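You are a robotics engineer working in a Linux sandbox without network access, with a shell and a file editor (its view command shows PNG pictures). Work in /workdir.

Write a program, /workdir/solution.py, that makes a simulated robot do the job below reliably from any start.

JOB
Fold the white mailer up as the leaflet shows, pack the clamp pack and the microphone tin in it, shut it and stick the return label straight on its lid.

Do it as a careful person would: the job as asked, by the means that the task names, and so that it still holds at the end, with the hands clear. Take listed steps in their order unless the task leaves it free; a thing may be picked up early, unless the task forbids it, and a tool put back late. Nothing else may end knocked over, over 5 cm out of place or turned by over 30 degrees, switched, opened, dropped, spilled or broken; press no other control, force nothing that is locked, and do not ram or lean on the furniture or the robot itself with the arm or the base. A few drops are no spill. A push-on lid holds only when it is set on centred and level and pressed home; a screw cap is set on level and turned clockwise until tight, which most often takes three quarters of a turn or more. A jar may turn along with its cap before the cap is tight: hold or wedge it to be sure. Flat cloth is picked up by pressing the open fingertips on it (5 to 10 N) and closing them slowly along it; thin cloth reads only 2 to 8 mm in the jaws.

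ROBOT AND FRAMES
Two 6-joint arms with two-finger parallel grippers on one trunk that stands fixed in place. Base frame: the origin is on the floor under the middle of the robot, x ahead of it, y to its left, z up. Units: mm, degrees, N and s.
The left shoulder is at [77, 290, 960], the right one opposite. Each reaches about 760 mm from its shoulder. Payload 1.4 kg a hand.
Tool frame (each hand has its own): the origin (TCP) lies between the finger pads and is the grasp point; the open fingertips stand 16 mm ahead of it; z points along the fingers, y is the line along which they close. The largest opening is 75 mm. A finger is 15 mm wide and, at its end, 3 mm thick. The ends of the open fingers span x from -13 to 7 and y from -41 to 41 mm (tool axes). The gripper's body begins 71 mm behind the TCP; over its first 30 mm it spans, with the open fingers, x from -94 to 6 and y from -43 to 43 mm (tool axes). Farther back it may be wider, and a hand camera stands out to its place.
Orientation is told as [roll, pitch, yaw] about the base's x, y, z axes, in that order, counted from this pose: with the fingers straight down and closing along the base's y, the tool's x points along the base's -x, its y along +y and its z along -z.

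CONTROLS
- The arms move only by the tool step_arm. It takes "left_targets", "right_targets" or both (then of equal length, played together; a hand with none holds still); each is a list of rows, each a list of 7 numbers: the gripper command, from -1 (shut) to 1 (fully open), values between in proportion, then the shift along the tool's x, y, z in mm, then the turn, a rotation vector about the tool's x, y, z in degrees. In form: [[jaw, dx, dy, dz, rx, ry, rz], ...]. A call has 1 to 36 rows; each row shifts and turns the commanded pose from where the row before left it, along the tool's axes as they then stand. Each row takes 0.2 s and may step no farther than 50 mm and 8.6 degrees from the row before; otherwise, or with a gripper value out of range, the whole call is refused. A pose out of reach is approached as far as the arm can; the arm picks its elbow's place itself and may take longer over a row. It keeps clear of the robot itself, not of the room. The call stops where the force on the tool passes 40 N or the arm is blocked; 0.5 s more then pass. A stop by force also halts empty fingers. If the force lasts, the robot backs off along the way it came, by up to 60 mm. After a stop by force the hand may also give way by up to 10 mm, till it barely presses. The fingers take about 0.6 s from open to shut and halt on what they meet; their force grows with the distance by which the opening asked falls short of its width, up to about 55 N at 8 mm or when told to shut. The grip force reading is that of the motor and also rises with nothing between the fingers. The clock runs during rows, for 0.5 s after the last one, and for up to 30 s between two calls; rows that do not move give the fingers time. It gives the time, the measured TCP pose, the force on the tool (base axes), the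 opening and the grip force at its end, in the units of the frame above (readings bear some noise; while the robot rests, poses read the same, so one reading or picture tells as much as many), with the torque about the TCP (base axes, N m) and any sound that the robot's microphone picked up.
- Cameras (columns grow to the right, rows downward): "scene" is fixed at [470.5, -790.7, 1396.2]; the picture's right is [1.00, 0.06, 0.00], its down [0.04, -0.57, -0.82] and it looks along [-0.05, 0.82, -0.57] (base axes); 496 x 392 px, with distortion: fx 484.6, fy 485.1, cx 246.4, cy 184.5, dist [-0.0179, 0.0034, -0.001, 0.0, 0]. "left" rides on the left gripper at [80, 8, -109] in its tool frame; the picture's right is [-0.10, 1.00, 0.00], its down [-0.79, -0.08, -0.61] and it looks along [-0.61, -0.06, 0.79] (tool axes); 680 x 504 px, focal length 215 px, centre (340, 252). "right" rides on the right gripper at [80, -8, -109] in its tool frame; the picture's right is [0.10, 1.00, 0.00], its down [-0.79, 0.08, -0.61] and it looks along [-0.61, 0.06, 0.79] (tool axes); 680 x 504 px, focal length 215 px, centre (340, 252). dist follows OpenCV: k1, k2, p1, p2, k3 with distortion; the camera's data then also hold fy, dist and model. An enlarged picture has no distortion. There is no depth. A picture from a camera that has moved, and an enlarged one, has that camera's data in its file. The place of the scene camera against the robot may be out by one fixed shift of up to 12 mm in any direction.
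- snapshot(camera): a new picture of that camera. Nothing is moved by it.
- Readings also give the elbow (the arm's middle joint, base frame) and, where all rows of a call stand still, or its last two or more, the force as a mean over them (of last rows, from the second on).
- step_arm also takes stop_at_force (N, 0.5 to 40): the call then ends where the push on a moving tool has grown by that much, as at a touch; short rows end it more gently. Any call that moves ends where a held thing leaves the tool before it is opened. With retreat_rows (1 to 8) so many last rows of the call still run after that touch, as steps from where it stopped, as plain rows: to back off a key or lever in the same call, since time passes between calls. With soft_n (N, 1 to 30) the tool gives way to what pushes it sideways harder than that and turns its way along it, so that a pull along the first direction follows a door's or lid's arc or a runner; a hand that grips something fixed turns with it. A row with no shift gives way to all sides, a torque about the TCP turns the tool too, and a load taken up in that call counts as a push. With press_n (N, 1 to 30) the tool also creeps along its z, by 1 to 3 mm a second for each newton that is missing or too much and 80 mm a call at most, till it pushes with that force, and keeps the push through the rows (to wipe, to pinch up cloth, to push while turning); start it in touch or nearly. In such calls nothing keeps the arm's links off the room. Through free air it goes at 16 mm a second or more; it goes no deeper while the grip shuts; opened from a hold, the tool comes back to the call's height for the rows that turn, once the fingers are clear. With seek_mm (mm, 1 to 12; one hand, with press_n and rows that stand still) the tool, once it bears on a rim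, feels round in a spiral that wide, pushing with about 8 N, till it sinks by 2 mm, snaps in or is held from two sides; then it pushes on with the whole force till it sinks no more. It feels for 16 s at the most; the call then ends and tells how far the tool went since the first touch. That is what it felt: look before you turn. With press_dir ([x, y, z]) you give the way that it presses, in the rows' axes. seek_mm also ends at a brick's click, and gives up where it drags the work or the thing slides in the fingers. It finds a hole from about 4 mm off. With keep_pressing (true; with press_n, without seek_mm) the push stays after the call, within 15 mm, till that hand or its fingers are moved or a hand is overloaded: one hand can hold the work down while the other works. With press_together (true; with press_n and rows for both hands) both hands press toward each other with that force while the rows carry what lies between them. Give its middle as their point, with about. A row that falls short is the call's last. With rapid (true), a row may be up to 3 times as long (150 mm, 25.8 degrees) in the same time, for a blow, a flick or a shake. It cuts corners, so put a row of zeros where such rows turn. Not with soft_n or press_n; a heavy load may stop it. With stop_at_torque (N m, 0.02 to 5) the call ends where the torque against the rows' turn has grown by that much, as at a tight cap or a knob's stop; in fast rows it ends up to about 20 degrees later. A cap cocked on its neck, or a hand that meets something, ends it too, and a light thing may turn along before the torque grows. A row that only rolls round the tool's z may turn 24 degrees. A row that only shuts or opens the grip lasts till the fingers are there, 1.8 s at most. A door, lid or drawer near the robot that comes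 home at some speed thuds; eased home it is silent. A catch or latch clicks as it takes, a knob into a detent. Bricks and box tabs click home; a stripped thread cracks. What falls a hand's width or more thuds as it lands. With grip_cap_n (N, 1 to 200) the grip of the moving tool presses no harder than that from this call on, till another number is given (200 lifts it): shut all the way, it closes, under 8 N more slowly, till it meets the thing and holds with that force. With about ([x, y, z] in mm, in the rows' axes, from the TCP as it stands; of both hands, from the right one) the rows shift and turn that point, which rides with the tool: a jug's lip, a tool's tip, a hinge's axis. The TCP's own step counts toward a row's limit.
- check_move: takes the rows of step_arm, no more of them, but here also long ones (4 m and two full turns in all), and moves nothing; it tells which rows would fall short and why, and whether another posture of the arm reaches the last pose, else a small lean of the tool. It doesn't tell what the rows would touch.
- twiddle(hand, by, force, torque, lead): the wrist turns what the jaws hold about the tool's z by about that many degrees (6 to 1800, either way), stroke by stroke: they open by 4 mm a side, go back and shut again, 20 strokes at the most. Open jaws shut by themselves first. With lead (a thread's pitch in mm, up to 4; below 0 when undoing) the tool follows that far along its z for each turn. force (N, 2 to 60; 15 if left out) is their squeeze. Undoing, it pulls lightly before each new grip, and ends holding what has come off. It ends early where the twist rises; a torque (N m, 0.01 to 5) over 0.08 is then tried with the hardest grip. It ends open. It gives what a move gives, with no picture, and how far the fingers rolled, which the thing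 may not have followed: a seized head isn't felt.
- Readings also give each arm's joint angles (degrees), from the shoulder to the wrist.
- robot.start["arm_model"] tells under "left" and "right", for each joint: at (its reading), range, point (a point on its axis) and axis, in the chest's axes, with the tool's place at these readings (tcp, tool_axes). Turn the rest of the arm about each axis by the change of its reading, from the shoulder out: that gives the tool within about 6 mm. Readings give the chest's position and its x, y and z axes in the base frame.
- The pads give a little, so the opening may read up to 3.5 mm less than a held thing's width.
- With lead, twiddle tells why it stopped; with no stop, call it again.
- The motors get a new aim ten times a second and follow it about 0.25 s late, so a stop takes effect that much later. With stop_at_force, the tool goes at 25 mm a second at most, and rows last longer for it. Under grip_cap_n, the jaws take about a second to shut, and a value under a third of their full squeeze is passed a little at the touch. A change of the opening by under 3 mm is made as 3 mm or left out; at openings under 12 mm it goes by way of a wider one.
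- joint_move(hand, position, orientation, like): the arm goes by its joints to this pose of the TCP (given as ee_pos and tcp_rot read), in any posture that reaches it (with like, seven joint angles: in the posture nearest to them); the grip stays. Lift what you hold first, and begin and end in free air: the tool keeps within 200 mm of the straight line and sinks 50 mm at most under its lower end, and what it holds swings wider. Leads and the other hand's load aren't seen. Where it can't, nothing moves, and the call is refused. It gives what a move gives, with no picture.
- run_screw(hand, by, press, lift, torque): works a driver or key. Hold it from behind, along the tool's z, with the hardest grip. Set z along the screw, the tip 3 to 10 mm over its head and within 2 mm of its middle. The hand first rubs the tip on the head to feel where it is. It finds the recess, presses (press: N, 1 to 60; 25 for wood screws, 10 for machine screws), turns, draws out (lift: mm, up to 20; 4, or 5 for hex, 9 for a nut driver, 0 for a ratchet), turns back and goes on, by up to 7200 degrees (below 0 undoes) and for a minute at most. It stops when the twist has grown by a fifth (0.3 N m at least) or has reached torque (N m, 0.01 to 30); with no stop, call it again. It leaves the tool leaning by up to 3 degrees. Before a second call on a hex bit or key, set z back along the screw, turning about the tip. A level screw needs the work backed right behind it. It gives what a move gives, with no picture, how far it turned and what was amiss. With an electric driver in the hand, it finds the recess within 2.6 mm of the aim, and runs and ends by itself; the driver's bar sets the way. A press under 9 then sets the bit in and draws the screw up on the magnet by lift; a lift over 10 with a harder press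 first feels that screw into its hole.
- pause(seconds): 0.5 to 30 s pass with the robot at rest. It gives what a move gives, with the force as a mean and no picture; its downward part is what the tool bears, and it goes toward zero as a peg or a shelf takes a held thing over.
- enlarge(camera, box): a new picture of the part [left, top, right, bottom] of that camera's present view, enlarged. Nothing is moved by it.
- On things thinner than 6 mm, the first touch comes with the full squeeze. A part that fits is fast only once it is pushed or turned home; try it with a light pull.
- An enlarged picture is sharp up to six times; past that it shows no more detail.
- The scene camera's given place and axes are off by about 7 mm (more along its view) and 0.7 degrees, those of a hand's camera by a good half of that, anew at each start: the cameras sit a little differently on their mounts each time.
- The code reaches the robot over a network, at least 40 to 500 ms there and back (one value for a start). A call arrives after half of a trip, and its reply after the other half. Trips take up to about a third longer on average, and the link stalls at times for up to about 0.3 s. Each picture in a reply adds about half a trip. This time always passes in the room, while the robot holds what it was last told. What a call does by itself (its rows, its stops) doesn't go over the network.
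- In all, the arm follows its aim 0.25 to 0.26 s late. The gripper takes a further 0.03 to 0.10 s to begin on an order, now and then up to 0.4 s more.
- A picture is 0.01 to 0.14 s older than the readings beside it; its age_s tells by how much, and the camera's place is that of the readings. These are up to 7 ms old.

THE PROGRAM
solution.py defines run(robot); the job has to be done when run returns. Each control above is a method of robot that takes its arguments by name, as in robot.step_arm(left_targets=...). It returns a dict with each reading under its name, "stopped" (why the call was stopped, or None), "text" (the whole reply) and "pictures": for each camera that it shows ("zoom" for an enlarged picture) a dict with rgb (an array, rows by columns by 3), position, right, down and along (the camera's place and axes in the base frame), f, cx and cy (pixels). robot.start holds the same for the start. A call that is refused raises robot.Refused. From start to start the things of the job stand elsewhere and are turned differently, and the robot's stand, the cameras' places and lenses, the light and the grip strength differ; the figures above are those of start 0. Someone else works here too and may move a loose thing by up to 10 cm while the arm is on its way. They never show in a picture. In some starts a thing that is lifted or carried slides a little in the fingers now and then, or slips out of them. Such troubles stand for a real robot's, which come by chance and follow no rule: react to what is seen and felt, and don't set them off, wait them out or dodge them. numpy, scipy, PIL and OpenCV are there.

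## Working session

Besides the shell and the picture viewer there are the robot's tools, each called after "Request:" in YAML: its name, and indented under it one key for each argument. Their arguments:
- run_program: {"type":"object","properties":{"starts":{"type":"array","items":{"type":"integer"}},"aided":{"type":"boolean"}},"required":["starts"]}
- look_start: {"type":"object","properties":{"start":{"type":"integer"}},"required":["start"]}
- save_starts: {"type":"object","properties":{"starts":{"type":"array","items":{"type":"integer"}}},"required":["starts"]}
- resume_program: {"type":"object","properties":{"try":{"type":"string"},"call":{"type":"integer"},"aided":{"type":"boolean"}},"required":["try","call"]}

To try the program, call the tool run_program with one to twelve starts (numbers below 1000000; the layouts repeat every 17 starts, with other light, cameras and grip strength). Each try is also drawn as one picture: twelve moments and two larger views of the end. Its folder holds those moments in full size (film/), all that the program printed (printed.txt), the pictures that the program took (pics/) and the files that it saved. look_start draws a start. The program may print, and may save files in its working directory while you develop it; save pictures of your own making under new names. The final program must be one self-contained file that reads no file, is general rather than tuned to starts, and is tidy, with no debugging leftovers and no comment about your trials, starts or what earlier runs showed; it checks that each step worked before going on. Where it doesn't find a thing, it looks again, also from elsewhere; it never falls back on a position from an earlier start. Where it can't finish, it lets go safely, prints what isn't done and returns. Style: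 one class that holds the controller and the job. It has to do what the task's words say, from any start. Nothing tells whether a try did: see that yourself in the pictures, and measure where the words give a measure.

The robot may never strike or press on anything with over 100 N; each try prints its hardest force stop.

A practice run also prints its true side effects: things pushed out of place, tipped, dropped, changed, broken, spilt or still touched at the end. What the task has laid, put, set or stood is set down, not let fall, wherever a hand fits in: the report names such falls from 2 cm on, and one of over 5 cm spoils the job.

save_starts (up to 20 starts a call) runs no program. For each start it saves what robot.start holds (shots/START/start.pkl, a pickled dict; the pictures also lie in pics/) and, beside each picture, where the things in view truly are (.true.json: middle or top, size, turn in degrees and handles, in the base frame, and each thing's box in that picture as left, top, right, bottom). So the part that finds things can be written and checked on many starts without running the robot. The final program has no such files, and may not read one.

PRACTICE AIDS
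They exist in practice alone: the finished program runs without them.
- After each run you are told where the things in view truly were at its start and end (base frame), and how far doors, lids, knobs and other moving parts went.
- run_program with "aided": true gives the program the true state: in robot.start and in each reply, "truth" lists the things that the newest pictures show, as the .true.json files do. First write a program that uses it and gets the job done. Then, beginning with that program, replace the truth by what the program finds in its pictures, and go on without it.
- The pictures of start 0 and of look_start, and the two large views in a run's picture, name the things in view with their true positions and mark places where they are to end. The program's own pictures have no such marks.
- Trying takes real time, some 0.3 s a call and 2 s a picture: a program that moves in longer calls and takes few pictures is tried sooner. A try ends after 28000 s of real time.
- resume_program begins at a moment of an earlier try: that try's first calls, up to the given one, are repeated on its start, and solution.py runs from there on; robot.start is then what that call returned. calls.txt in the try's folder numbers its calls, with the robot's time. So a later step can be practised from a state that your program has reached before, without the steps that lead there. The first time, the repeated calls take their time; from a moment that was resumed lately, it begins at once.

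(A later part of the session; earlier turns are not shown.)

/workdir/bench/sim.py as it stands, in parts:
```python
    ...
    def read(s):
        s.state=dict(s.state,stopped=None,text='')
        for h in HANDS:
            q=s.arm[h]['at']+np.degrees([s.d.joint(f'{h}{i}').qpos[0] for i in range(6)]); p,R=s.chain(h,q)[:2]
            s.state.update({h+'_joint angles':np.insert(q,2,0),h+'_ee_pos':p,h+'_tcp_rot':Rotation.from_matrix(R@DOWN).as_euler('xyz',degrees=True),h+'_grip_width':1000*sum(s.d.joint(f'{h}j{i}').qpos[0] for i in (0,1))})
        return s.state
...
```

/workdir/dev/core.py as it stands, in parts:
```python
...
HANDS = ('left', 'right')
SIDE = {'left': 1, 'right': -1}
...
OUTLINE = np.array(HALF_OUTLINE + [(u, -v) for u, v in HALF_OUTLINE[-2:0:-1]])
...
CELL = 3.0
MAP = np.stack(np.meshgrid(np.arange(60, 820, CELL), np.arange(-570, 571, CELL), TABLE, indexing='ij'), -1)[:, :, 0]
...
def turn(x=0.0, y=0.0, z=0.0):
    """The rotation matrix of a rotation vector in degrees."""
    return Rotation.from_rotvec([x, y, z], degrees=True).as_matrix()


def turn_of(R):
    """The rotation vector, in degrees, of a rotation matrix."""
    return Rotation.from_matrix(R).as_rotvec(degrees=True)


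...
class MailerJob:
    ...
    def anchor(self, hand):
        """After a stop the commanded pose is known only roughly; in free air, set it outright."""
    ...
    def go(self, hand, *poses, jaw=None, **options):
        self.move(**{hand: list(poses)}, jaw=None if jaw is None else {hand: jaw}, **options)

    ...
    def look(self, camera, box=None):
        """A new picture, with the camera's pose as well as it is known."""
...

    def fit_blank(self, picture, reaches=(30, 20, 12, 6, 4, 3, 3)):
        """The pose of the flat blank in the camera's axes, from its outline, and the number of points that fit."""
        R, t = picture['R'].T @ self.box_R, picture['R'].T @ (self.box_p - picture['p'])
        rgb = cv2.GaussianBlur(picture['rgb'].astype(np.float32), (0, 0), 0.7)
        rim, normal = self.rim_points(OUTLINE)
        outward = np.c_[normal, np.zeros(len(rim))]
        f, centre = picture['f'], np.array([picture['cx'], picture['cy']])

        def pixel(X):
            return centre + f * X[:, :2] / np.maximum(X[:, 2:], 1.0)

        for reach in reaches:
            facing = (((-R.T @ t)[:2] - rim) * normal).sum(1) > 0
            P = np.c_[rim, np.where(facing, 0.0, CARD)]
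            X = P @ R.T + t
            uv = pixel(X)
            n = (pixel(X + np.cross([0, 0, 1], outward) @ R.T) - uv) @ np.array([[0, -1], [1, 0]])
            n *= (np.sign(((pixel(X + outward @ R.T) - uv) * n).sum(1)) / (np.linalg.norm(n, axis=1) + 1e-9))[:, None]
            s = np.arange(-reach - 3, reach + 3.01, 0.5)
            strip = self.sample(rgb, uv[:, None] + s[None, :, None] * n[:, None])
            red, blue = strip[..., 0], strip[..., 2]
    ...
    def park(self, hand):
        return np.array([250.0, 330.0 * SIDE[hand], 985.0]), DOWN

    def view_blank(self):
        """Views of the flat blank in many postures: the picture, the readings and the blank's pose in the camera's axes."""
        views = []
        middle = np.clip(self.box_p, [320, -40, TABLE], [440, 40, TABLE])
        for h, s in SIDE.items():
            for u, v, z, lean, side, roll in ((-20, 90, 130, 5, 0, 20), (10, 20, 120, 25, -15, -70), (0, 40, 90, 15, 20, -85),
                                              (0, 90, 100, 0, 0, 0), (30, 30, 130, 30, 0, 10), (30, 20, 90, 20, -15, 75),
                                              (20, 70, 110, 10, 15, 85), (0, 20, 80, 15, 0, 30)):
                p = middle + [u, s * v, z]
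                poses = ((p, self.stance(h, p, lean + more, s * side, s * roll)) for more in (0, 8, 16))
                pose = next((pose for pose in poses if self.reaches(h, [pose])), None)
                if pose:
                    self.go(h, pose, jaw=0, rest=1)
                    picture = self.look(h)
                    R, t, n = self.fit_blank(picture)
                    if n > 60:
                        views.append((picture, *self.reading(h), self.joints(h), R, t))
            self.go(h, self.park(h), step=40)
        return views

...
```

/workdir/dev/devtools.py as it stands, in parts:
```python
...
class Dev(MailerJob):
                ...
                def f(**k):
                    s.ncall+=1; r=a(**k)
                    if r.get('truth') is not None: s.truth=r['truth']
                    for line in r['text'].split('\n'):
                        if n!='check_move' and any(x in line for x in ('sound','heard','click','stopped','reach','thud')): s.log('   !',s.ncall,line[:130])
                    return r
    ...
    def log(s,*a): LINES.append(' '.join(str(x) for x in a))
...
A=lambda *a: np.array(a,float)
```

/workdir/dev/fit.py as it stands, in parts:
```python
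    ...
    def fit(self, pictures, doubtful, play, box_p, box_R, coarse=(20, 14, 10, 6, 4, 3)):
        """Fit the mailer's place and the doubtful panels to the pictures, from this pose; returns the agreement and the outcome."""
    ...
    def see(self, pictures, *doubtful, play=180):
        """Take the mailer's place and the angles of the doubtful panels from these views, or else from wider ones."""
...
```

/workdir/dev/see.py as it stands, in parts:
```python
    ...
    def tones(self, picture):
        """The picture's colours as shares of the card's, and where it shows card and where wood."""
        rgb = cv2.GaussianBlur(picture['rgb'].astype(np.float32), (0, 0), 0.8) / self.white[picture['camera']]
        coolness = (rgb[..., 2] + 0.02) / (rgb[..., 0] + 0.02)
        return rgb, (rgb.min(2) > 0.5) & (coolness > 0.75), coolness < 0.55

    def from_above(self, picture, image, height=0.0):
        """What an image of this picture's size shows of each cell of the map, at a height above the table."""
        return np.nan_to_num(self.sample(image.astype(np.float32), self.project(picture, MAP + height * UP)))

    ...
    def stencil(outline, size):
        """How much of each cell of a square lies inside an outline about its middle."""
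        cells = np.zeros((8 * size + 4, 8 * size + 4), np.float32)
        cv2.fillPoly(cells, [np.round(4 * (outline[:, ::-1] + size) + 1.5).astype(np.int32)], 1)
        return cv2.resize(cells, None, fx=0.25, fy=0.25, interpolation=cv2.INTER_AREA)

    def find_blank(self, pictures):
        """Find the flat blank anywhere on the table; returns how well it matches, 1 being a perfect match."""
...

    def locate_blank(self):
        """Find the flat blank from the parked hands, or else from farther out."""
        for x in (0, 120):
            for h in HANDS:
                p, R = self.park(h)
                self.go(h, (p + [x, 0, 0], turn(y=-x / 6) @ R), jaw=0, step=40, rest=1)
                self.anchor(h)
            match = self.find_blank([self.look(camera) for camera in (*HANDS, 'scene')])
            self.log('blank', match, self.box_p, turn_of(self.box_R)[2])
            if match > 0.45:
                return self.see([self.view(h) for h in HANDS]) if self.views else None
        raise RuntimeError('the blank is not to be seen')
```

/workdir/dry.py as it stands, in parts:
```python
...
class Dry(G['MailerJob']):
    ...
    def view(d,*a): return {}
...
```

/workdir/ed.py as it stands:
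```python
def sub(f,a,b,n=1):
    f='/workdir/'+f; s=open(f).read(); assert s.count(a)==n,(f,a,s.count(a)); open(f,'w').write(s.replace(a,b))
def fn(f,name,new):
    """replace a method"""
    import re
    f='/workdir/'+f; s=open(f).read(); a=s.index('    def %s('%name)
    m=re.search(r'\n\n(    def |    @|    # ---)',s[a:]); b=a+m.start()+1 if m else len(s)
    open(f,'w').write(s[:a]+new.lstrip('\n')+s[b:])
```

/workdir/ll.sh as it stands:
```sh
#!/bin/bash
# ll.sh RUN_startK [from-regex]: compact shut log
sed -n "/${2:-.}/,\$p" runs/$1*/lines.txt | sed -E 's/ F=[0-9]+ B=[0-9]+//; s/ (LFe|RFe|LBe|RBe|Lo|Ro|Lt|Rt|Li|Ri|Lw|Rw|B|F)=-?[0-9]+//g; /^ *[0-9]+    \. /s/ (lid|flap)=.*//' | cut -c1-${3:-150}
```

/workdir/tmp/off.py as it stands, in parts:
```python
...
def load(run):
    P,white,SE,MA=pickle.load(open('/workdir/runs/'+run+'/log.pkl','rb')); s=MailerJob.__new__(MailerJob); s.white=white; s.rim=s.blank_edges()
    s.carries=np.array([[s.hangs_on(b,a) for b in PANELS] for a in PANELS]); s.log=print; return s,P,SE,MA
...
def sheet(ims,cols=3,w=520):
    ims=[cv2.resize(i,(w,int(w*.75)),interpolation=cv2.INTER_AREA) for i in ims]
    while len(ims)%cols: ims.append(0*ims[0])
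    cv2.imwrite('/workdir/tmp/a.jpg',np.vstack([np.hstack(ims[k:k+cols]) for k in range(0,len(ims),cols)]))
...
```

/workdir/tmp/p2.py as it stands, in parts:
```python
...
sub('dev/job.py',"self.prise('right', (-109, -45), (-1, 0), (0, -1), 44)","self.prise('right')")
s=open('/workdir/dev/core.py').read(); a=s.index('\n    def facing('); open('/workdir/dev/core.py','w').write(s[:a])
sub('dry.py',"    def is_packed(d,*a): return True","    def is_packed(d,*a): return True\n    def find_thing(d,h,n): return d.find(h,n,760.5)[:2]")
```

View /workdir/tmp/a.jpg

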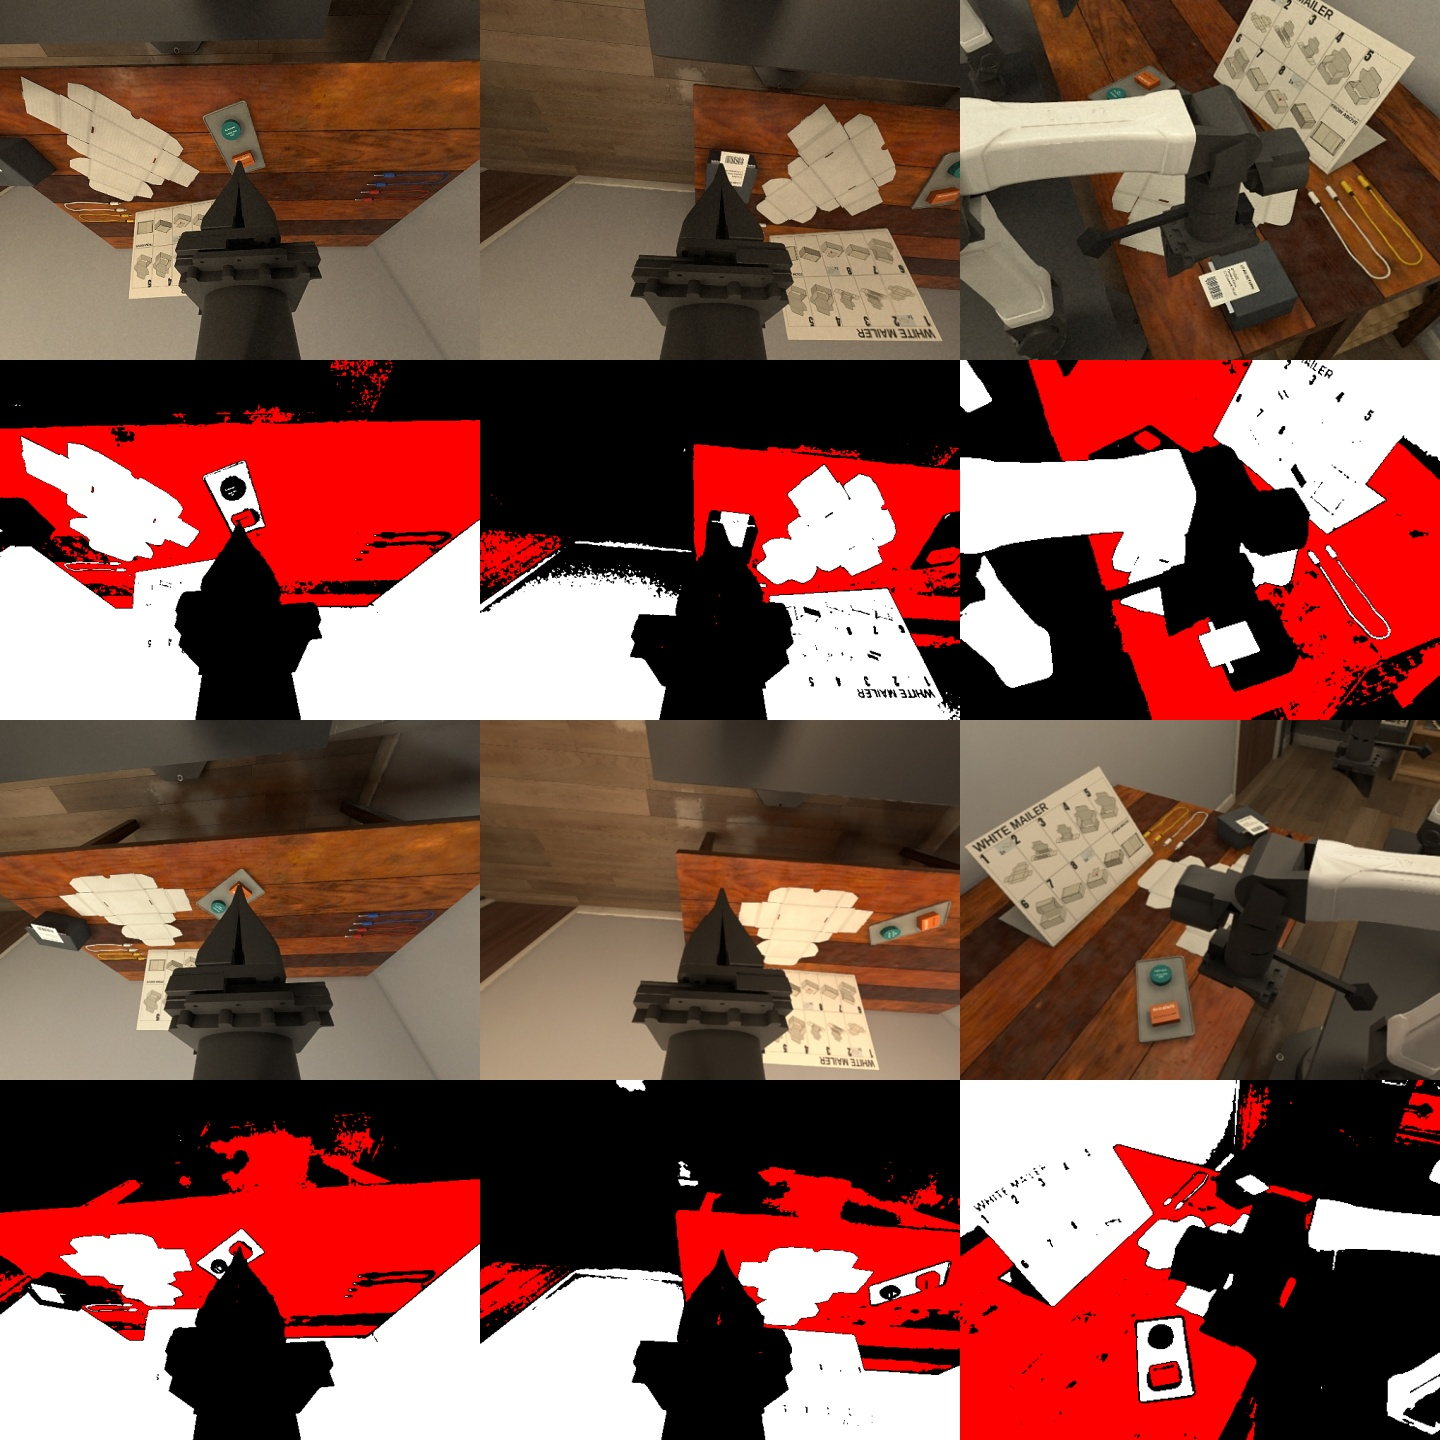

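```bash
cd /workdir && cat > tmp/t7.py <<'EOF'
exec(open('/workdir/tmp/off.py').read())
ims=[]
for run in ('107_start188','107_start192'):
    s,P,SE,MA=load(run); D=[]
    for p in P[:3]:
        d=dict(p['pic']); d['rgb']=np.ascontiguousarray(cv2.imdecode(d['jpg'],1)[...,::-1]); D.append(d)
        ims.append(np.uint8(s.from_above(d,d['rgb']))[...,::-1])
        print(run,d['camera'],s.find_blank([d]),s.box_p,turn_of(s.box_R)[2])
    print([ (t['centre'],t['yaw']+90) for p in P[:3] for t in p['truth'] if t['name']=='white mailer'][:1])
sheet(ims,3,480)
EOF
python3 tmp/t7.py
```

```text
107_start188 left 0.7662465 [321.  18. 740.] -42.0
107_start188 right 0.7400241 [393.  42. 740.] -39.0
107_start188 scene 0.3663985 [369. 189. 740.] 147.0
[([376.0, 15.0, 741.0], -39.0)]
107_start192 left 0.6410364 [432. -33. 740.] 0.0
107_start192 right 0.569047 [498. -18. 740.] 0.0
107_start192 scene 0.39900333 [486. -81. 740.] 0.0
[([481.0, -60.0, 741.0], 0.0)]
```

View /workdir/tmp/a.jpg

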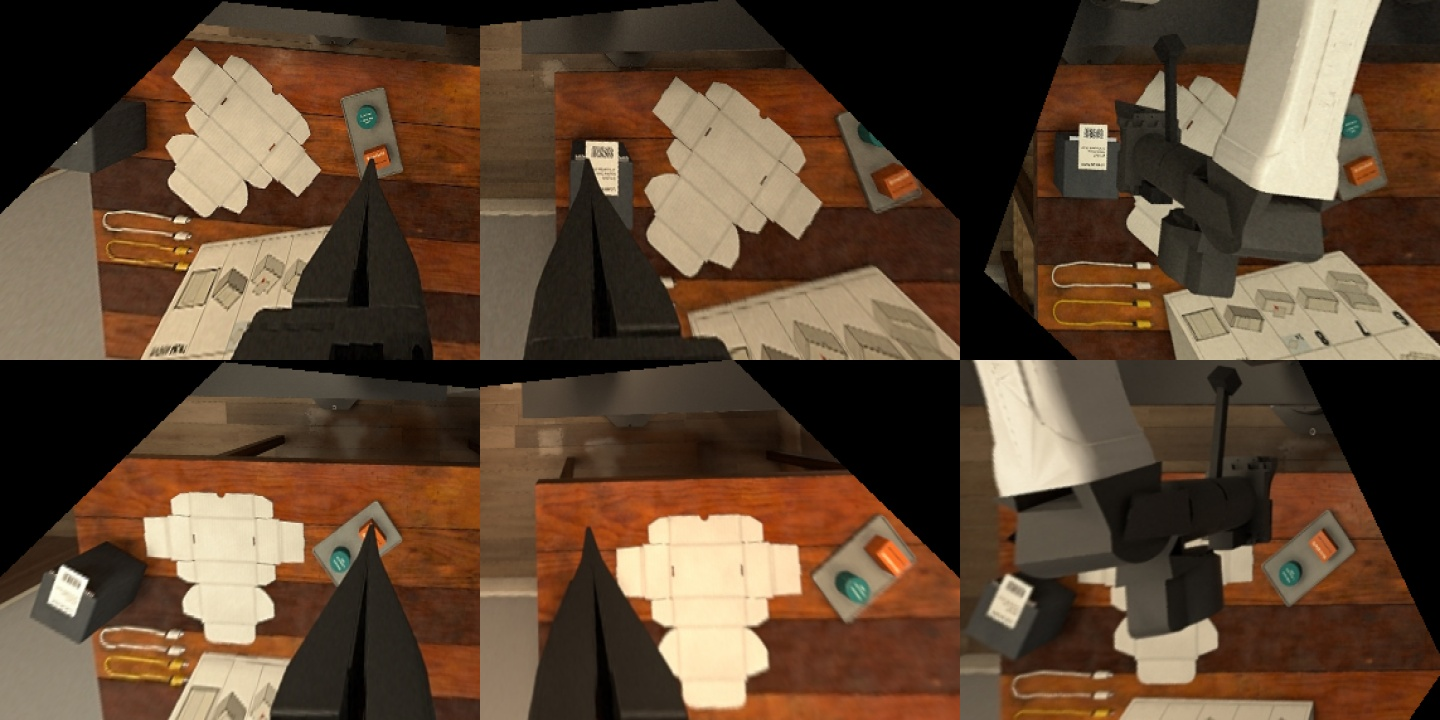

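```bash
cd /workdir && cat > tmp/p3.py <<'EOF'
from ed import *
fn('dev/see.py','find_blank','''
    def find_blank(self, picture, yaws):
        """The best match of the flat blank in a picture: its score, 1 being perfect, its place and its turn."""
        _, card, wood = self.tones(picture)
        size, found = 100, []
        votes = np.pad(self.from_above(picture, 1.0 * card - wood), size)
        for yaw in yaws:
            inside = self.stencil(OUTLINE @ turn(z=yaw)[:2, :2].T / CELL, size)
            around = cv2.dilate(inside, np.ones((21, 21), np.uint8)) - inside
            match = cv2.matchTemplate(votes, np.float32(inside / inside.sum() - around / around.sum()) / 2, cv2.TM_CCORR)
            found.append((match.max(), MAP[np.unravel_index(match.argmax(), match.shape)], turn(z=yaw)))
        return max(found, key=itemgetter(0))
''')
fn('dev/see.py','locate_blank','''
    def locate_blank(self):
        """Find the flat blank from the parked hands, or else from farther out."""
        for x, y in ((0, 0), (120, 0), (120, 130)):
            for h in HANDS:
                p, R = self.park(h)
                self.go(h, (p + [x, -SIDE[h] * y, 0], turn(y=-x / 6) @ R), jaw=0, step=40, rest=1)
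                self.anchor(h)
            match, p, R = max((self.find_blank(self.look(h), range(-180, 180, 3)) for h in HANDS), key=itemgetter(0))
            self.log('blank', match, p, turn_of(R)[2])
            if match > 0.5:
                self.box_p, self.box_R = p, R
                return self.see([self.view(h) for h in HANDS]) if self.views else None
        raise RuntimeError('the blank is not to be seen')
''')
sub('dev/core.py','''    def fit_blank(self, picture, reaches=(30, 20, 12, 6, 4, 3, 3)):
        """The pose of the flat blank in the camera's axes, from its outline, and the number of points that fit."""
        R, t = picture['R'].T @ self.box_R, picture['R'].T @ (self.box_p - picture['p'])''','''    def fit_blank(self, picture, box_p, box_R):
        """The pose of the flat blank in the camera's axes, from a guess and its outline, and the number of points that fit."""
        R, t = picture['R'].T @ box_R, picture['R'].T @ (box_p - picture['p'])''')
sub('dev/core.py','''        for reach in reaches:
            facing''','''        for reach in (30, 20, 12, 6, 4, 3, 3):
            facing''')
sub('dev/core.py','''                    R, t, n = self.fit_blank(picture)
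''','''                    guesses = (self.box_p, self.box_R), self.find_blank(picture, turn_of(self.box_R)[2] + np.arange(-12, 13, 4))[1:]
                    R, t, n = max((self.fit_blank(picture, *guess) for guess in guesses), key=itemgetter(2))
''')
EOF
PYTHONPATH=. python3 tmp/p3.py; cat > tmp/t8.py <<'EOF'
exec(open('/workdir/tmp/off.py').read())
import os
for d in sorted(glob.glob('/workdir/runs/08[2-4]*')+glob.glob('/workdir/runs/09[37]*')+glob.glob('/workdir/runs/10[17]*')):
    run=os.path.basename(d)
    try: s,P,SE,MA=load(run)
    except Exception as e: continue
    T=[t for p in P[:3] for t in p['truth'] or [] if t['name']=='white mailer']
    if not T: continue
    c,y=A(*T[0]['centre']),T[0]['yaw']+90; o='%s L%d'%(run,int(run.split('start')[1])%17); res=[]
    def rgb(p):
        d=dict(p['pic']); d['rgb']=np.ascontiguousarray(cv2.imdecode(d['jpg'],1)[...,::-1]); return d
    for p in P[:2]:
        m,pp,R=s.find_blank(rgb(p),range(-180,180,3)); res.append((m,pp,R))
        wrong=s.find_blank(rgb(p),y+np.arange(40,321,6))[0]
        o+='  %.2f(%.2f) e%3.0f y%3.0f'%(m,wrong,np.linalg.norm((pp-c)[:2]),(turn_of(R)[2]-y+180)%360-180)
    _,bp,bR=max(res,key=itemgetter(0)); n0=[];n1=[]
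    for p in P[3:19]:
        if 'view_blank' not in p['tag']: continue
        q=rgb(p); n0.append(s.fit_blank(q,bp,bR)[2]); n1.append(s.fit_blank(q,*s.find_blank(q,turn_of(bR)[2]+np.arange(-12,13,4))[1:])[2])
    n0,n1=np.array(n0),np.array(n1)
    print(o,'views',len(n0),(n0>60).sum(),(n1>60).sum(),(np.maximum(n0,n1)>60).sum(),flush=True)
EOF
time python3 tmp/t8.py
```

```text
082_start102 L0  0.85(0.58) e 13 y  1  0.84(0.60) e 19 y -2 views 16 16 16 16
082_start104 L2  0.69(0.55) e 17 y -3  0.79(0.59) e 47 y  0 views 16 15 16 16
082_start106 L4  0.76(0.52) e 24 y  2  0.79(0.58) e  9 y -1 views 16 16 16 16
082_start112 L10  0.72(0.50) e  0 y  0  0.61(0.49) e 52 y  6 views 16 16 16 16
082_start118 L16  0.83(0.57) e 13 y -5  0.76(0.58) e 40 y  4 views 16 16 16 16
083_start119 L0  0.86(0.61) e  8 y  1  0.81(0.59) e 17 y -2 views 16 16 16 16
083_start121 L2  0.75(0.57) e 10 y -3  0.74(0.57) e 49 y  0 views 16 16 16 16
083_start123 L4  0.75(0.53) e 16 y  2  0.79(0.60) e 20 y -1 views 16 16 16 16
083_start126 L7  0.81(0.60) e 22 y -1  0.87(0.61) e 19 y -1 views 16 16 16 16
083_start129 L10  0.74(0.51) e  8 y  0  0.63(0.50) e 49 y  6 views 16 16 16 16
084_start136 L0  0.85(0.58) e 11 y  1  0.82(0.58) e 21 y -2 views 16 16 16 16
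084_start137 L1  0.79(0.59) e 58 y -3  0.77(0.57) e 27 y  0 views 16 6 16 16
084_start139 L3  0.81(0.60) e 22 y -2  0.68(0.54) e 12 y  1 views 16 16 16 16
084_start141 L5  0.64(0.59) e 51 y  0  0.64(0.55) e 39 y  0 views 16 13 16 16
084_start142 L6  0.62(0.52) e 30 y  0  0.90(0.63) e 31 y  6 views 16 16 16 16
084_start144 L8  0.79(0.54) e 27 y  1  0.66(0.51) e 23 y  1 views 16 16 15 16
093_start138 L2  0.72(0.57) e 13 y -3  0.80(0.59) e 38 y  0 views 16 16 16 16
093_start140 L4  0.71(0.52) e 21 y -1  0.78(0.59) e 19 y -1 views 16 16 16 16
093_start146 L10  0.72(0.49) e  4 y  0  0.60(0.49) e 62 y  6 views 16 16 16 16
093_start148 L12  0.76(0.55) e 16 y  1  0.86(0.58) e 26 y  1 views 16 16 16 16
093_start149 L13  0.76(0.53) e 20 y  0  0.76(0.56) e 18 y  0 views 16 16 16 16
093_start152 L16  0.82(0.57) e 22 y -5  0.71(0.58) e 46 y  4 views 16 16 16 16
097_start145 L9  0.83(0.57) e 10 y  2  0.84(0.59) e 20 y  2 views 16 16 16 16
097_start147 L11  0.89(0.61) e 22 y  0  0.91(0.65) e 23 y  0 views 16 16 16 16
097_start157 L4  0.78(0.53) e 10 y  2  0.79(0.59) e 19 y -1 views 16 16 16 16
097_start163 L10  0.73(0.51) e  3 y  0  0.63(0.50) e 51 y  6 views 16 16 16 16
097_start165 L12  0.80(0.54) e 26 y  1  0.83(0.57) e 37 y  1 views 16 16 16 16
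097_start169 L16  0.82(0.57) e 16 y -5  0.74(0.59) e 45 y  4 views 16 16 16 16
101_start173 L3  0.88(0.61) e  5 y -2  0.67(0.54) e 18 y  1 views 16 16 16 16
101_start174 L4  0.83(0.55) e 10 y  2  0.78(0.60) e 22 y -1 views 16 16 16 16
101_start176 L6  0.62(0.53) e 27 y  0  0.91(0.63) e 36 y  6 views 16 16 15 16
101_start177 L7  0.81(0.58) e 25 y -1  0.85(0.61) e 21 y -1 views 16 16 16 16
101_start180 L10  0.75(0.53) e  3 y  0  0.62(0.50) e 46 y  6 views 16 16 16 16
101_start184 L14  0.68(0.62) e 42 y  2  0.53(0.49) e 42 y  5 views 16 10 14 14
101_start185 L15  0.75(0.55) e 11 y  1  0.88(0.59) e 18 y  1 views 16 16 16 16
101_start186 L16  0.82(0.56) e 20 y -5  0.74(0.58) e 43 y  4 views 16 16 16 16
107_start187 L0  0.88(0.59) e 13 y  1  0.82(0.57) e 23 y -2 views 16 16 16 16
107_start188 L1  0.77(0.60) e 55 y -3  0.74(0.57) e 32 y  0 views 16 6 14 15
107_start189 L2  0.69(0.55) e 23 y -3  0.75(0.58) e 43 y  0 views 16 12 16 16
107_start190 L3  0.83(0.60) e 19 y -2  0.70(0.55) e 10 y  1 views 16 16 16 16
107_start191 L4  0.74(0.52) e 15 y -1  0.80(0.61) e 14 y -1 views 16 16 16 16
107_start192 L5  0.64(0.59) e 56 y  0  0.57(0.54) e 45 y  0 views 16 10 16 16
107_start197 L10  0.73(0.50) e  9 y  0  0.63(0.50) e 48 y  6 views 16 16 16 16
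107_start203 L16  0.82(0.58) e 17 y -5  0.74(0.58) e 37 y  4 views 16 16 16 16
real	2m10.891s
user	2m7.151s
sys	0m2.135s
```

```bash
cd /workdir && cat > tmp/t9.py <<'EOF'
exec(open('/workdir/tmp/off.py').read())
import os
for d in sorted(glob.glob('/workdir/runs/084*')+glob.glob('/workdir/runs/097*')+glob.glob('/workdir/runs/10[17]*')):
    run=os.path.basename(d)
    try: s,P,SE,MA=load(run)
    except Exception as e: continue
    T=[t for p in P[:3] for t in p['truth'] or [] if t['name']=='white mailer']
    if not T: continue
    c,y=A(*T[0]['centre']),T[0]['yaw']+90; o='%s L%2d'%(run,int(run.split('start')[1])%17); res=[]
    def rgb(p):
        d=dict(p['pic']); d['rgb']=np.ascontiguousarray(cv2.imdecode(d['jpg'],1)[...,::-1]); return d
    for p in P[:2]:
        q=rgb(p); o+=' |'
        for a in range(-135,225,90):
            m,pp,R=s.find_blank(q,range(a,a+90,3)); n=s.fit_blank(q,pp,R)[2]; ok=abs((turn_of(R)[2]-y+180)%360-180)<12
            o+=' %s%.2f/%3d'%('*' if ok else ' ',m,n)
    print(o,flush=True)
EOF
time python3 tmp/t9.py
```

```text
084_start136 L 0 |  0.56/ 29 *0.85/183  0.57/ 27  0.58/ 33 |  0.56/ 34 *0.82/173  0.57/ 29  0.58/ 33
084_start137 L 1 | *0.71/186 *0.79/186  0.59/ 27  0.60/ 27 | *0.63/189 *0.77/189  0.57/ 29  0.56/ 28
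084_start139 L 3 |  0.60/ 39 *0.81/182  0.60/ 30  0.58/ 33 |  0.50/ 33 *0.68/157  0.52/ 31  0.54/ 29
084_start141 L 5 |  0.59/ 24 *0.64/182  0.57/ 36  0.54/ 30 |  0.49/ 24 *0.64/142  0.55/ 36  0.50/ 36
084_start142 L 6 |  0.51/ 34 *0.62/180 *0.57/180  0.52/ 28 |  0.62/ 34 *0.90/184 *0.88/183  0.63/ 29
084_start144 L 8 |  0.54/ 30 *0.79/186  0.52/ 19  0.53/ 18 |  0.51/ 29 *0.66/187  0.50/ 27  0.50/ 21
097_start145 L 9 |  0.57/ 30  0.57/188 *0.83/186  0.56/ 28 |  0.59/ 28  0.60/186 *0.84/186  0.57/ 29
097_start147 L11 |  0.61/ 18 *0.89/187  0.61/ 29  0.59/ 25 |  0.64/ 27 *0.91/184  0.65/ 20  0.63/ 19
097_start157 L 4 |  0.53/ 31 *0.78/183  0.53/ 21  0.53/ 32 |  0.57/ 31 *0.79/177  0.59/ 31  0.57/ 26
097_start163 L10 |  0.49/ 21 *0.73/149  0.51/ 23  0.50/ 16 |  0.49/ 19 *0.63/122  0.46/ 21  0.50/ 20
097_start165 L12 |  0.54/ 32 *0.80/183 *0.63/183  0.53/ 30 |  0.57/ 30 *0.83/183 *0.65/183  0.56/ 28
097_start169 L16 |  0.57/ 18 *0.82/166  0.56/ 24  0.57/ 18 |  0.57/ 23 *0.74/158  0.56/ 24  0.59/ 22
101_start173 L 3 |  0.60/ 37 *0.88/182  0.62/ 31  0.60/ 33 |  0.51/ 26 *0.67/158  0.52/ 31  0.54/ 36
101_start174 L 4 |  0.55/ 31 *0.83/184  0.55/ 21  0.55/ 28 |  0.59/ 34 *0.78/158  0.60/ 30  0.57/ 16
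101_start176 L 6 |  0.51/ 38 *0.62/173 *0.57/173  0.53/ 35 |  0.63/ 36 *0.91/184 *0.87/184  0.62/ 34
101_start177 L 7 |  0.57/ 27 *0.81/186  0.57/ 24  0.59/ 30 |  0.59/ 30 *0.85/189  0.61/ 22  0.61/ 23
101_start180 L10 |  0.51/ 13 *0.75/147  0.52/ 24  0.52/ 22 |  0.49/ 19 *0.62/120  0.46/ 19  0.50/ 19
101_start184 L14 |  0.62/ 38 *0.68/184  0.53/ 33  0.58/ 26 |  0.51/ 27 *0.53/147  0.48/ 39  0.49/ 34
101_start185 L15 |  0.53/ 23 *0.75/185  0.56/ 22  0.53/ 19 |  0.59/ 30 *0.88/186  0.59/ 17  0.59/ 24
101_start186 L16 |  0.56/ 23 *0.82/166  0.56/ 28  0.56/ 28 |  0.56/ 21 *0.74/161  0.55/ 25  0.58/ 23
107_start187 L 0 |  0.58/ 29 *0.88/187  0.58/ 24  0.59/ 35 |  0.55/178 *0.82/177  0.56/ 33  0.57/ 36
107_start188 L 1 | *0.69/187 *0.77/186  0.59/ 27  0.60/ 28 | *0.61/190 *0.74/189  0.57/ 32  0.57/ 27
107_start189 L 2 |  0.53/ 21 *0.60/137 *0.69/137  0.55/ 23 |  0.58/ 33 *0.66/182 *0.75/182  0.54/ 31
107_start190 L 3 |  0.59/ 35 *0.83/184  0.60/ 31  0.58/ 32 |  0.50/ 30 *0.70/135  0.55/ 26  0.54/ 34
107_start191 L 4 |  0.52/ 35 *0.74/184  0.52/ 23  0.51/ 37 |  0.59/ 37 *0.80/174  0.61/ 32  0.57/ 37
107_start192 L 5 |  0.59/ 30 *0.64/182  0.58/ 36  0.55/ 28 |  0.47/ 31 *0.57/170  0.55/ 40  0.50/ 35
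107_start197 L10 |  0.50/ 28 *0.73/152  0.50/ 17  0.49/ 21 |  0.49/ 21 *0.63/123  0.45/ 14  0.50/ 20
107_start203 L16 |  0.58/ 20 *0.82/166  0.58/ 22  0.58/ 23 |  0.56/ 23 *0.74/162  0.55/ 22  0.58/ 23
real	0m40.837s
user	0m40.105s
sys	0m0.452s
```

```bash
cd /workdir && cat > tmp/p4.py <<'EOF'
from ed import *
fn('dev/see.py','locate_blank','''
    def locate_blank(self):
        """Find the flat blank from the parked hands, or else from farther out; its outline has to fit, too."""
        for x, y in ((0, 0), (120, 0), (120, 130)):
            found = []
            for h in HANDS:
                p, R = self.park(h)
                self.go(h, (p + [x, -SIDE[h] * y, 0], turn(y=-x / 6) @ R), jaw=0, step=40, rest=1)
                self.anchor(h)
            for picture in map(self.look, HANDS):
                matches = [self.find_blank(picture, range(yaw, yaw + 90, 3)) for yaw in range(-135, 225, 90)]
                found += [match for match in matches if self.fit_blank(picture, *match[1:])[2] > 70]
            if found:
                _, self.box_p, self.box_R = max(found, key=itemgetter(0))
                self.log('blank', len(found), self.box_p, turn_of(self.box_R)[2])
                return self.see([self.view(h) for h in HANDS]) if self.views else None
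        raise RuntimeError('the blank is not to be seen')
''')
EOF
PYTHONPATH=. python3 tmp/p4.py; ./ll.sh 107_start203 '' 190 | cut -c1-190 | head -70
```

```text
blank 0.7183818 [270.   6. 740.] 21.000000000000004
calibrated on 16 views to [1.6 1.6 1.8 1.8] [-1.8 -0.1  0.5  4.4 -1.   2.6  0.9  0.7 -6.1 -0.2 -0.1 -0.4 -0.5 -0.3  0.8  1.8 -3.   0.2 -3.5  0.8  2.2 -0.   0.3  0. ]
gauge 1.4 [-10.3   3.7]
target (array([321., -23., 740.]), 22) from [261.7   5.7 740. ] 24.36413291490699
   diagonal 1 -1 1
 82   see q0.44 moved 3 err 2,-2,-0 
 85 steered L(114,71,1) d(-8,4,-0) r(1,2,-0) F(1,3,3) w0 R(-25,-195,-1) d(8,15,2) r(4,-1,-0) F(3,0,3) w0  |box 48,-57,2 y-4 t0
 86 steered L(113,71,1) d(-16,7,-0) r(1,2,-0) F(4,1,6) w0 R(-24,-193,-1) d(15,28,2) r(6,-2,0) F(-2,-3,4) w0  |box 48,-57,2 y-4 t0
blank 0.7688939 [318. -27. 740.] 21.000000000000004
 95   see q0.50 moved 4 err 1,1,0 
target (array([321., -23., 740.]), 22) from [321.9 -25.6 740. ] 19.204183019973918
blank 0.7760303 [318. -27. 740.] 21.000000000000004
102   see q0.50 moved 4 err 1,1,0 
calibrated on 16 views to [1.6 1.7 1.7 2.4] [-1.7 -0.   0.5  4.5 -1.   2.6  0.9  0.6 -6.  -0.2 -0.1 -0.4 -0.6 -0.4  0.8  1.9 -3.   0.2 -3.7  0.6  2.7 -0.   0.3  0. ]
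gauge 1.1 [-9.2  4.2]
160   see q0.51 moved 4 err 4,-2,-0 
   dodge right 6
165 pinch 44 19 30N 6N R(-65,-50,-1) d(-7,5,2) r(2,2,-0) F(2,2,25) w18  |box 8,-2,2 y1 t0
165 trouble in prise_front: the finger has slid over the edge L(55,354,243) d(-1,-0,-1) r(-0,0,-0) F(-1,-0,0) w0 R(-65,-50,-1) d(-7,5,2) r(2,2,-0) F(2,2,25) w18  |box 8,-2,2 y1 t0
178   see q0.45 moved 7 err 1,0,0/0
178 > front @326,-25,20  |box 1,0,2 y0 t0
184   see q0.51 moved 2 err 3,-2,0 
   dodge right 3
188 pinch 44 19 30N 16N R(-81,-49,-1) d(9,4,3) r(2,-1,-1) F(-5,-0,29) w69  |box 4,-2,1 y0 t0
189 tilt 0N R(-42,-47,7) d(-23,2,20) r(0,7,-2) F(1,0,25) w15  |box 3,-2,1 y0 t0
201   see q0.46 moved 2 err 1,0,0
201 > front @326,-25,20  |box 1,0,2 y0 t0
209   see q0.50 moved 2 err 3,-1,0 
   dodge right 3
213 pinch 44 19 30N 14N R(-80,-49,-2) d(8,4,3) r(2,-1,-1) F(-3,0,29) w70  |box 4,-2,1 y0 t0
214 tilt 36N R(-34,-46,2) d(-30,1,26) r(-0,8,-2) F(5,0,24) w0  |box 3,-1,1 y0 t0
226   see q0.46 moved 2 err 2,0,0
226 > front @325,-25,20  |box 2,0,2 y0 t0
232   see q0.50 moved 3 err 3,-2,0 
   dodge right 3
236 pinch 44 19 30N 15N R(-79,-49,-2) d(7,4,3) r(1,-1,-1) F(-5,-0,28) w71  |box 4,-2,1 y0 t0
237 tilt 0N R(-42,-47,9) d(-22,2,18) r(1,6,-1) F(-2,-0,27) w24  |box 4,-2,1 y0 t0
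249   see q0.46 moved 3 err 2,-0,0
249 > front @326,-24,20  |box 2,-0,1 y0 t0
254   see q0.50 moved 2 err 3,-2,0 
   ! 255 right hand out of reach, approached as far as the arm can: row 19 (row 19: the arm would meet the robot's body; short by 12.0 mm a
255 trouble in prise_front: right hand out of reach, approached as far as the arm can: row 19 (row 19: the arm would meet the robot's body; short by 12.0 mm and 2.0 degrees) L(-10,210,135) d
273   see q0.46 moved 6 err 2,-0,0
273 > front @323,-29,20  |box 2,-0,2 y0 t0
target (array([321.,   1., 740.]), 22) from [323.  -29.3 740. ] 19.942009473703312
   diagonal 1 1 1
280   see q0.46 moved 2 err 3,-2,0 
281 steered L(57,162,0) d(4,-3,1) r(-1,-1,0) F(2,-5,6) w0 R(-48,-110,-0) d(6,6,1) r(1,-1,0) F(-4,-4,4) w0  |box 10,20,2 y3 t0
282 steered L(57,164,-0) d(9,-8,1) r(-2,-1,0) F(-1,-1,6) w0 R(-46,-108,-0) d(10,9,1) r(1,-2,0) F(-5,-5,5) w0  |box 10,22,2 y3 t0
blank 0.822942 [318.  -3. 740.] 24.000000000000004
291   see q0.52 moved 2 err 2,-0,0 
target (array([321.,   1., 740.]), 22) from [320.4  -2.6 740. ] 23.92699203911777
296   see q0.51 moved 3 err 4,-3,0 
   ! 297 right hand out of reach, approached as far as the arm can: row 19 (row 19: the arm would meet the robot's body; short by 17.0 mm a
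297 trouble in prise_front: right hand out of reach, approached as far as the arm can: row 19 (row 19: the arm would meet the robot's body; short by 17.0 mm and 3.0 degrees) L(73,326,241) d(
312   see q0.49 moved 10 err 1,1,0/0
312 > front @316,-10,24  |box 1,1,2 y0 t0
312 STOPPED the front is not folded  |box 1,1,2 y0 t0
```

```bash
cd /workdir && for r in runs/097* runs/101* runs/107*; do echo "$r L$(( ${r##*start} % 17 )) $(grep -m1 '> front' $r/lines.txt | grep -o '@[^ ]*')"; grep -E ' (pinch [0-9]|tilt [0-9])' $r/lines.txt | head -2 | cut -c1-130; done
```

```text
runs/097_start145 L9 @371,-8,3
139 pinch 0.35 30N 8N R(-80,-53,-3) d(9,8,4) r(2,-2,0) F(-0,0,29) w70  |box 1,-2,1 y-0 t0
140 tilt 1N R(-66,-48,23) d(1,3,5) r(2,-0,-1) F(0,-0,28) w55 F=48 |box 2,-2,2 y-0 t0
runs/097_start147 L11 @392,-56,-4
148 pinch 0.35 30N 11N R(-81,-53,-3) d(10,8,5) r(2,-2,-0) F(-0,-0,31) w70  |box 1,-2,1 y-0 t0
149 tilt 2N R(-64,-49,21) d(-1,4,6) r(1,1,-1) F(-4,0,29) w58 F=51 |box 1,-2,1 y-0 t0
runs/097_start157 L4 @379,-9,-4
139 pinch 0.35 30N 13N R(-73,-63,-6) d(1,18,7) r(4,1,0) F(-2,0,26) w74 F=1 |box 3,-0,1 y-0 t0
140 tilt 6N R(-58,-55,24) d(-3,10,5) r(2,2,-2) F(0,1,29) w61 F=58 |box 3,-0,1 y-0 t0
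runs/097_start163 L10 @341,-22,-1
216 pinch 0.25 30N 15N R(-75,-51,-2) d(3,6,3) r(2,0,-1) F(-2,1,27) w69  |box 7,-1,1 y1 t0
218 tilt 0N R(-47,-46,13) d(-18,1,14) r(0,6,-2) F(-0,-2,27) w37 F=3 |box 7,-1,1 y1 t0
runs/097_start165 L12 @383,-11,2
139 pinch 0.35 30N 10N R(-81,-54,-3) d(10,9,4) r(2,-2,-0) F(-0,1,28) w68  |box 1,-2,1 y-1 t0
140 tilt 1N R(-67,-48,22) d(1,3,4) r(1,0,-2) F(-3,1,27) w56 F=48 |box 2,-2,1 y-0 t0
runs/097_start169 L16 @321,-18,2
185 pinch 0.15 30N 8N R(-74,-46,-0) d(2,1,2) r(1,1,-0) F(-4,0,28) w69  |box 5,2,1 y-0 t0
187 tilt 0N R(-45,-43,10) d(-19,-2,17) r(-1,6,-2) F(-1,-2,26) w28  |box 5,2,1 y-0 t0
runs/101_start173 L3 @378,-5,2
140 pinch 0.35 30N 13N R(-77,-54,-5) d(5,9,7) r(3,0,-0) F(-2,1,25) w74 F=1 |box 6,-1,1 y1 t0
141 tilt 6N R(-56,-52,20) d(-5,7,9) r(2,3,-2) F(4,2,28) w60 F=56 |box 6,-1,1 y1 t0
runs/101_start174 L4 @377,-7,-2
140 pinch 0.35 30N 13N R(-74,-63,-5) d(2,18,7) r(5,1,-0) F(-4,-0,28) w74 F=1 |box 3,-1,1 y-0 t0
141 tilt 7N R(-59,-54,24) d(-3,9,5) r(2,2,-2) F(-2,-2,30) w61 F=58 |box 3,-1,1 y-0 t0
runs/101_start176 L6 @381,-17,1
161 pinch 0.35 30N 9N R(-83,-52,-3) d(12,7,5) r(2,-2,-0) F(-0,0,28) w68  |box 1,-2,1 y0 t0
162 tilt 7N R(-64,-50,21) d(-1,5,5) r(2,1,-2) F(-2,0,29) w58 F=51 |box 2,-2,1 y0 t0
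runs/101_start177 L7 @372,-8,-4
139 pinch 0.35 30N 13N R(-78,-63,-5) d(7,18,6) r(5,-0,-0) F(-5,-2,30) w74  |box 3,-2,1 y-0 t0
140 tilt 7N R(-60,-58,23) d(-2,13,6) r(3,2,-2) F(-1,-2,30) w61 F=52 |box 4,-2,1 y-0 t0
runs/101_start180 L10 
runs/101_start184 L14 @385,-9,-2
142 pinch 0.35 30N 14N R(-73,-52,-4) d(1,7,5) r(2,1,-0) F(-2,0,26) w74 F=2 |box 9,-0,1 y-0 t0
143 tilt 7N R(-50,-49,19) d(-11,4,9) r(1,4,-2) F(-1,-1,29) w64 F=59 |box 9,-0,1 y-0 t0
runs/101_start185 L15 @384,-23,3
143 pinch 0.35 30N 8N R(-79,-55,-3) d(8,10,5) r(2,-2,0) F(-2,1,28) w70  |box 1,-2,1 y-0 t0
144 tilt 2N R(-64,-49,23) d(-0,4,5) r(2,0,-1) F(-2,2,30) w56 F=50 |box 2,-2,1 y-0 t0
runs/101_start186 L16 @313,-17,0
159 pinch 0.35 30N 27N R(-50,-49,-1) d(-21,4,3) r(2,5,-0) F(2,-2,26) w0  |box 3,-1,1 y-0 t0
189 pinch 0.35 30N 0N R(-53,-48,1) d(-18,3,1) r(2,5,-0) F(2,0,25) w0  |box 1,0,2 y1 t0
runs/107_start187 L0 @377,-10,-1
140 pinch 44 19 30N 14N R(-73,-58,-6) d(2,13,7) r(3,1,-0) F(-2,1,27) w74 F=1 |box 8,-0,1 y-0 t0
141 tilt 16N R(-62,-54,20) d(1,9,9) r(2,1,-2) F(2,0,28) w53 F=50 |box 10,-0,2 y-0 t0
runs/107_start188 L1 
runs/107_start189 L2 @385,3,2
140 pinch 44 19 30N 8N R(-81,-52,-3) d(10,7,5) r(2,-2,0) F(1,0,27) w70  |box 1,-1,1 y-0 t0
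141 tilt 9N R(-68,-50,19) d(3,5,8) r(2,0,-1) F(3,4,27) w53 F=46 |box 3,-1,2 y-0 t0
runs/107_start190 L3 @388,-7,4
143 pinch 44 19 30N 12N R(-74,-51,-5) d(3,6,7) r(2,0,-0) F(-1,1,26) w74 F=2 |box 8,-1,1 y-0 t0
144 tilt 10N R(-58,-50,18) d(-4,5,11) r(1,2,-1) F(-10,-4,30) w54 F=51 |box 11,-1,2 y-0 t0
runs/107_start191 L4 @372,-2,-3
142 pinch 44 19 30N 11N R(-74,-63,-5) d(2,18,7) r(4,1,-0) F(-3,-0,27) w74  |box 1,1,1 y-0 t0
143 tilt 7N R(-57,-55,24) d(-4,10,4) r(2,2,-2) F(-3,-0,30) w62 F=57 |box 1,1,1 y-0 t0
runs/107_start192 L5 
runs/107_start197 L10 @370,-14,10
180 pinch 44 24 30N 8N R(-84,-51,-3) d(13,6,4) r(2,-2,-0) F(0,1,28) w69  |box 2,-3,1 y-0 t0
181 tilt 15N R(-67,-51,20) d(2,6,7) r(2,0,-2) F(3,2,28) w53 F=46 |box 3,-3,2 y-0 t0
runs/107_start203 L16 @326,-25,20
165 pinch 44 19 30N 6N R(-65,-50,-1) d(-7,5,2) r(2,2,-0) F(2,2,25) w18  |box 8,-2,2 y1 t0
188 pinch 44 19 30N 16N R(-81,-49,-1) d(9,4,3) r(2,-1,-1) F(-5,-0,29) w69  |box 4,-2,1 y0 t0
```

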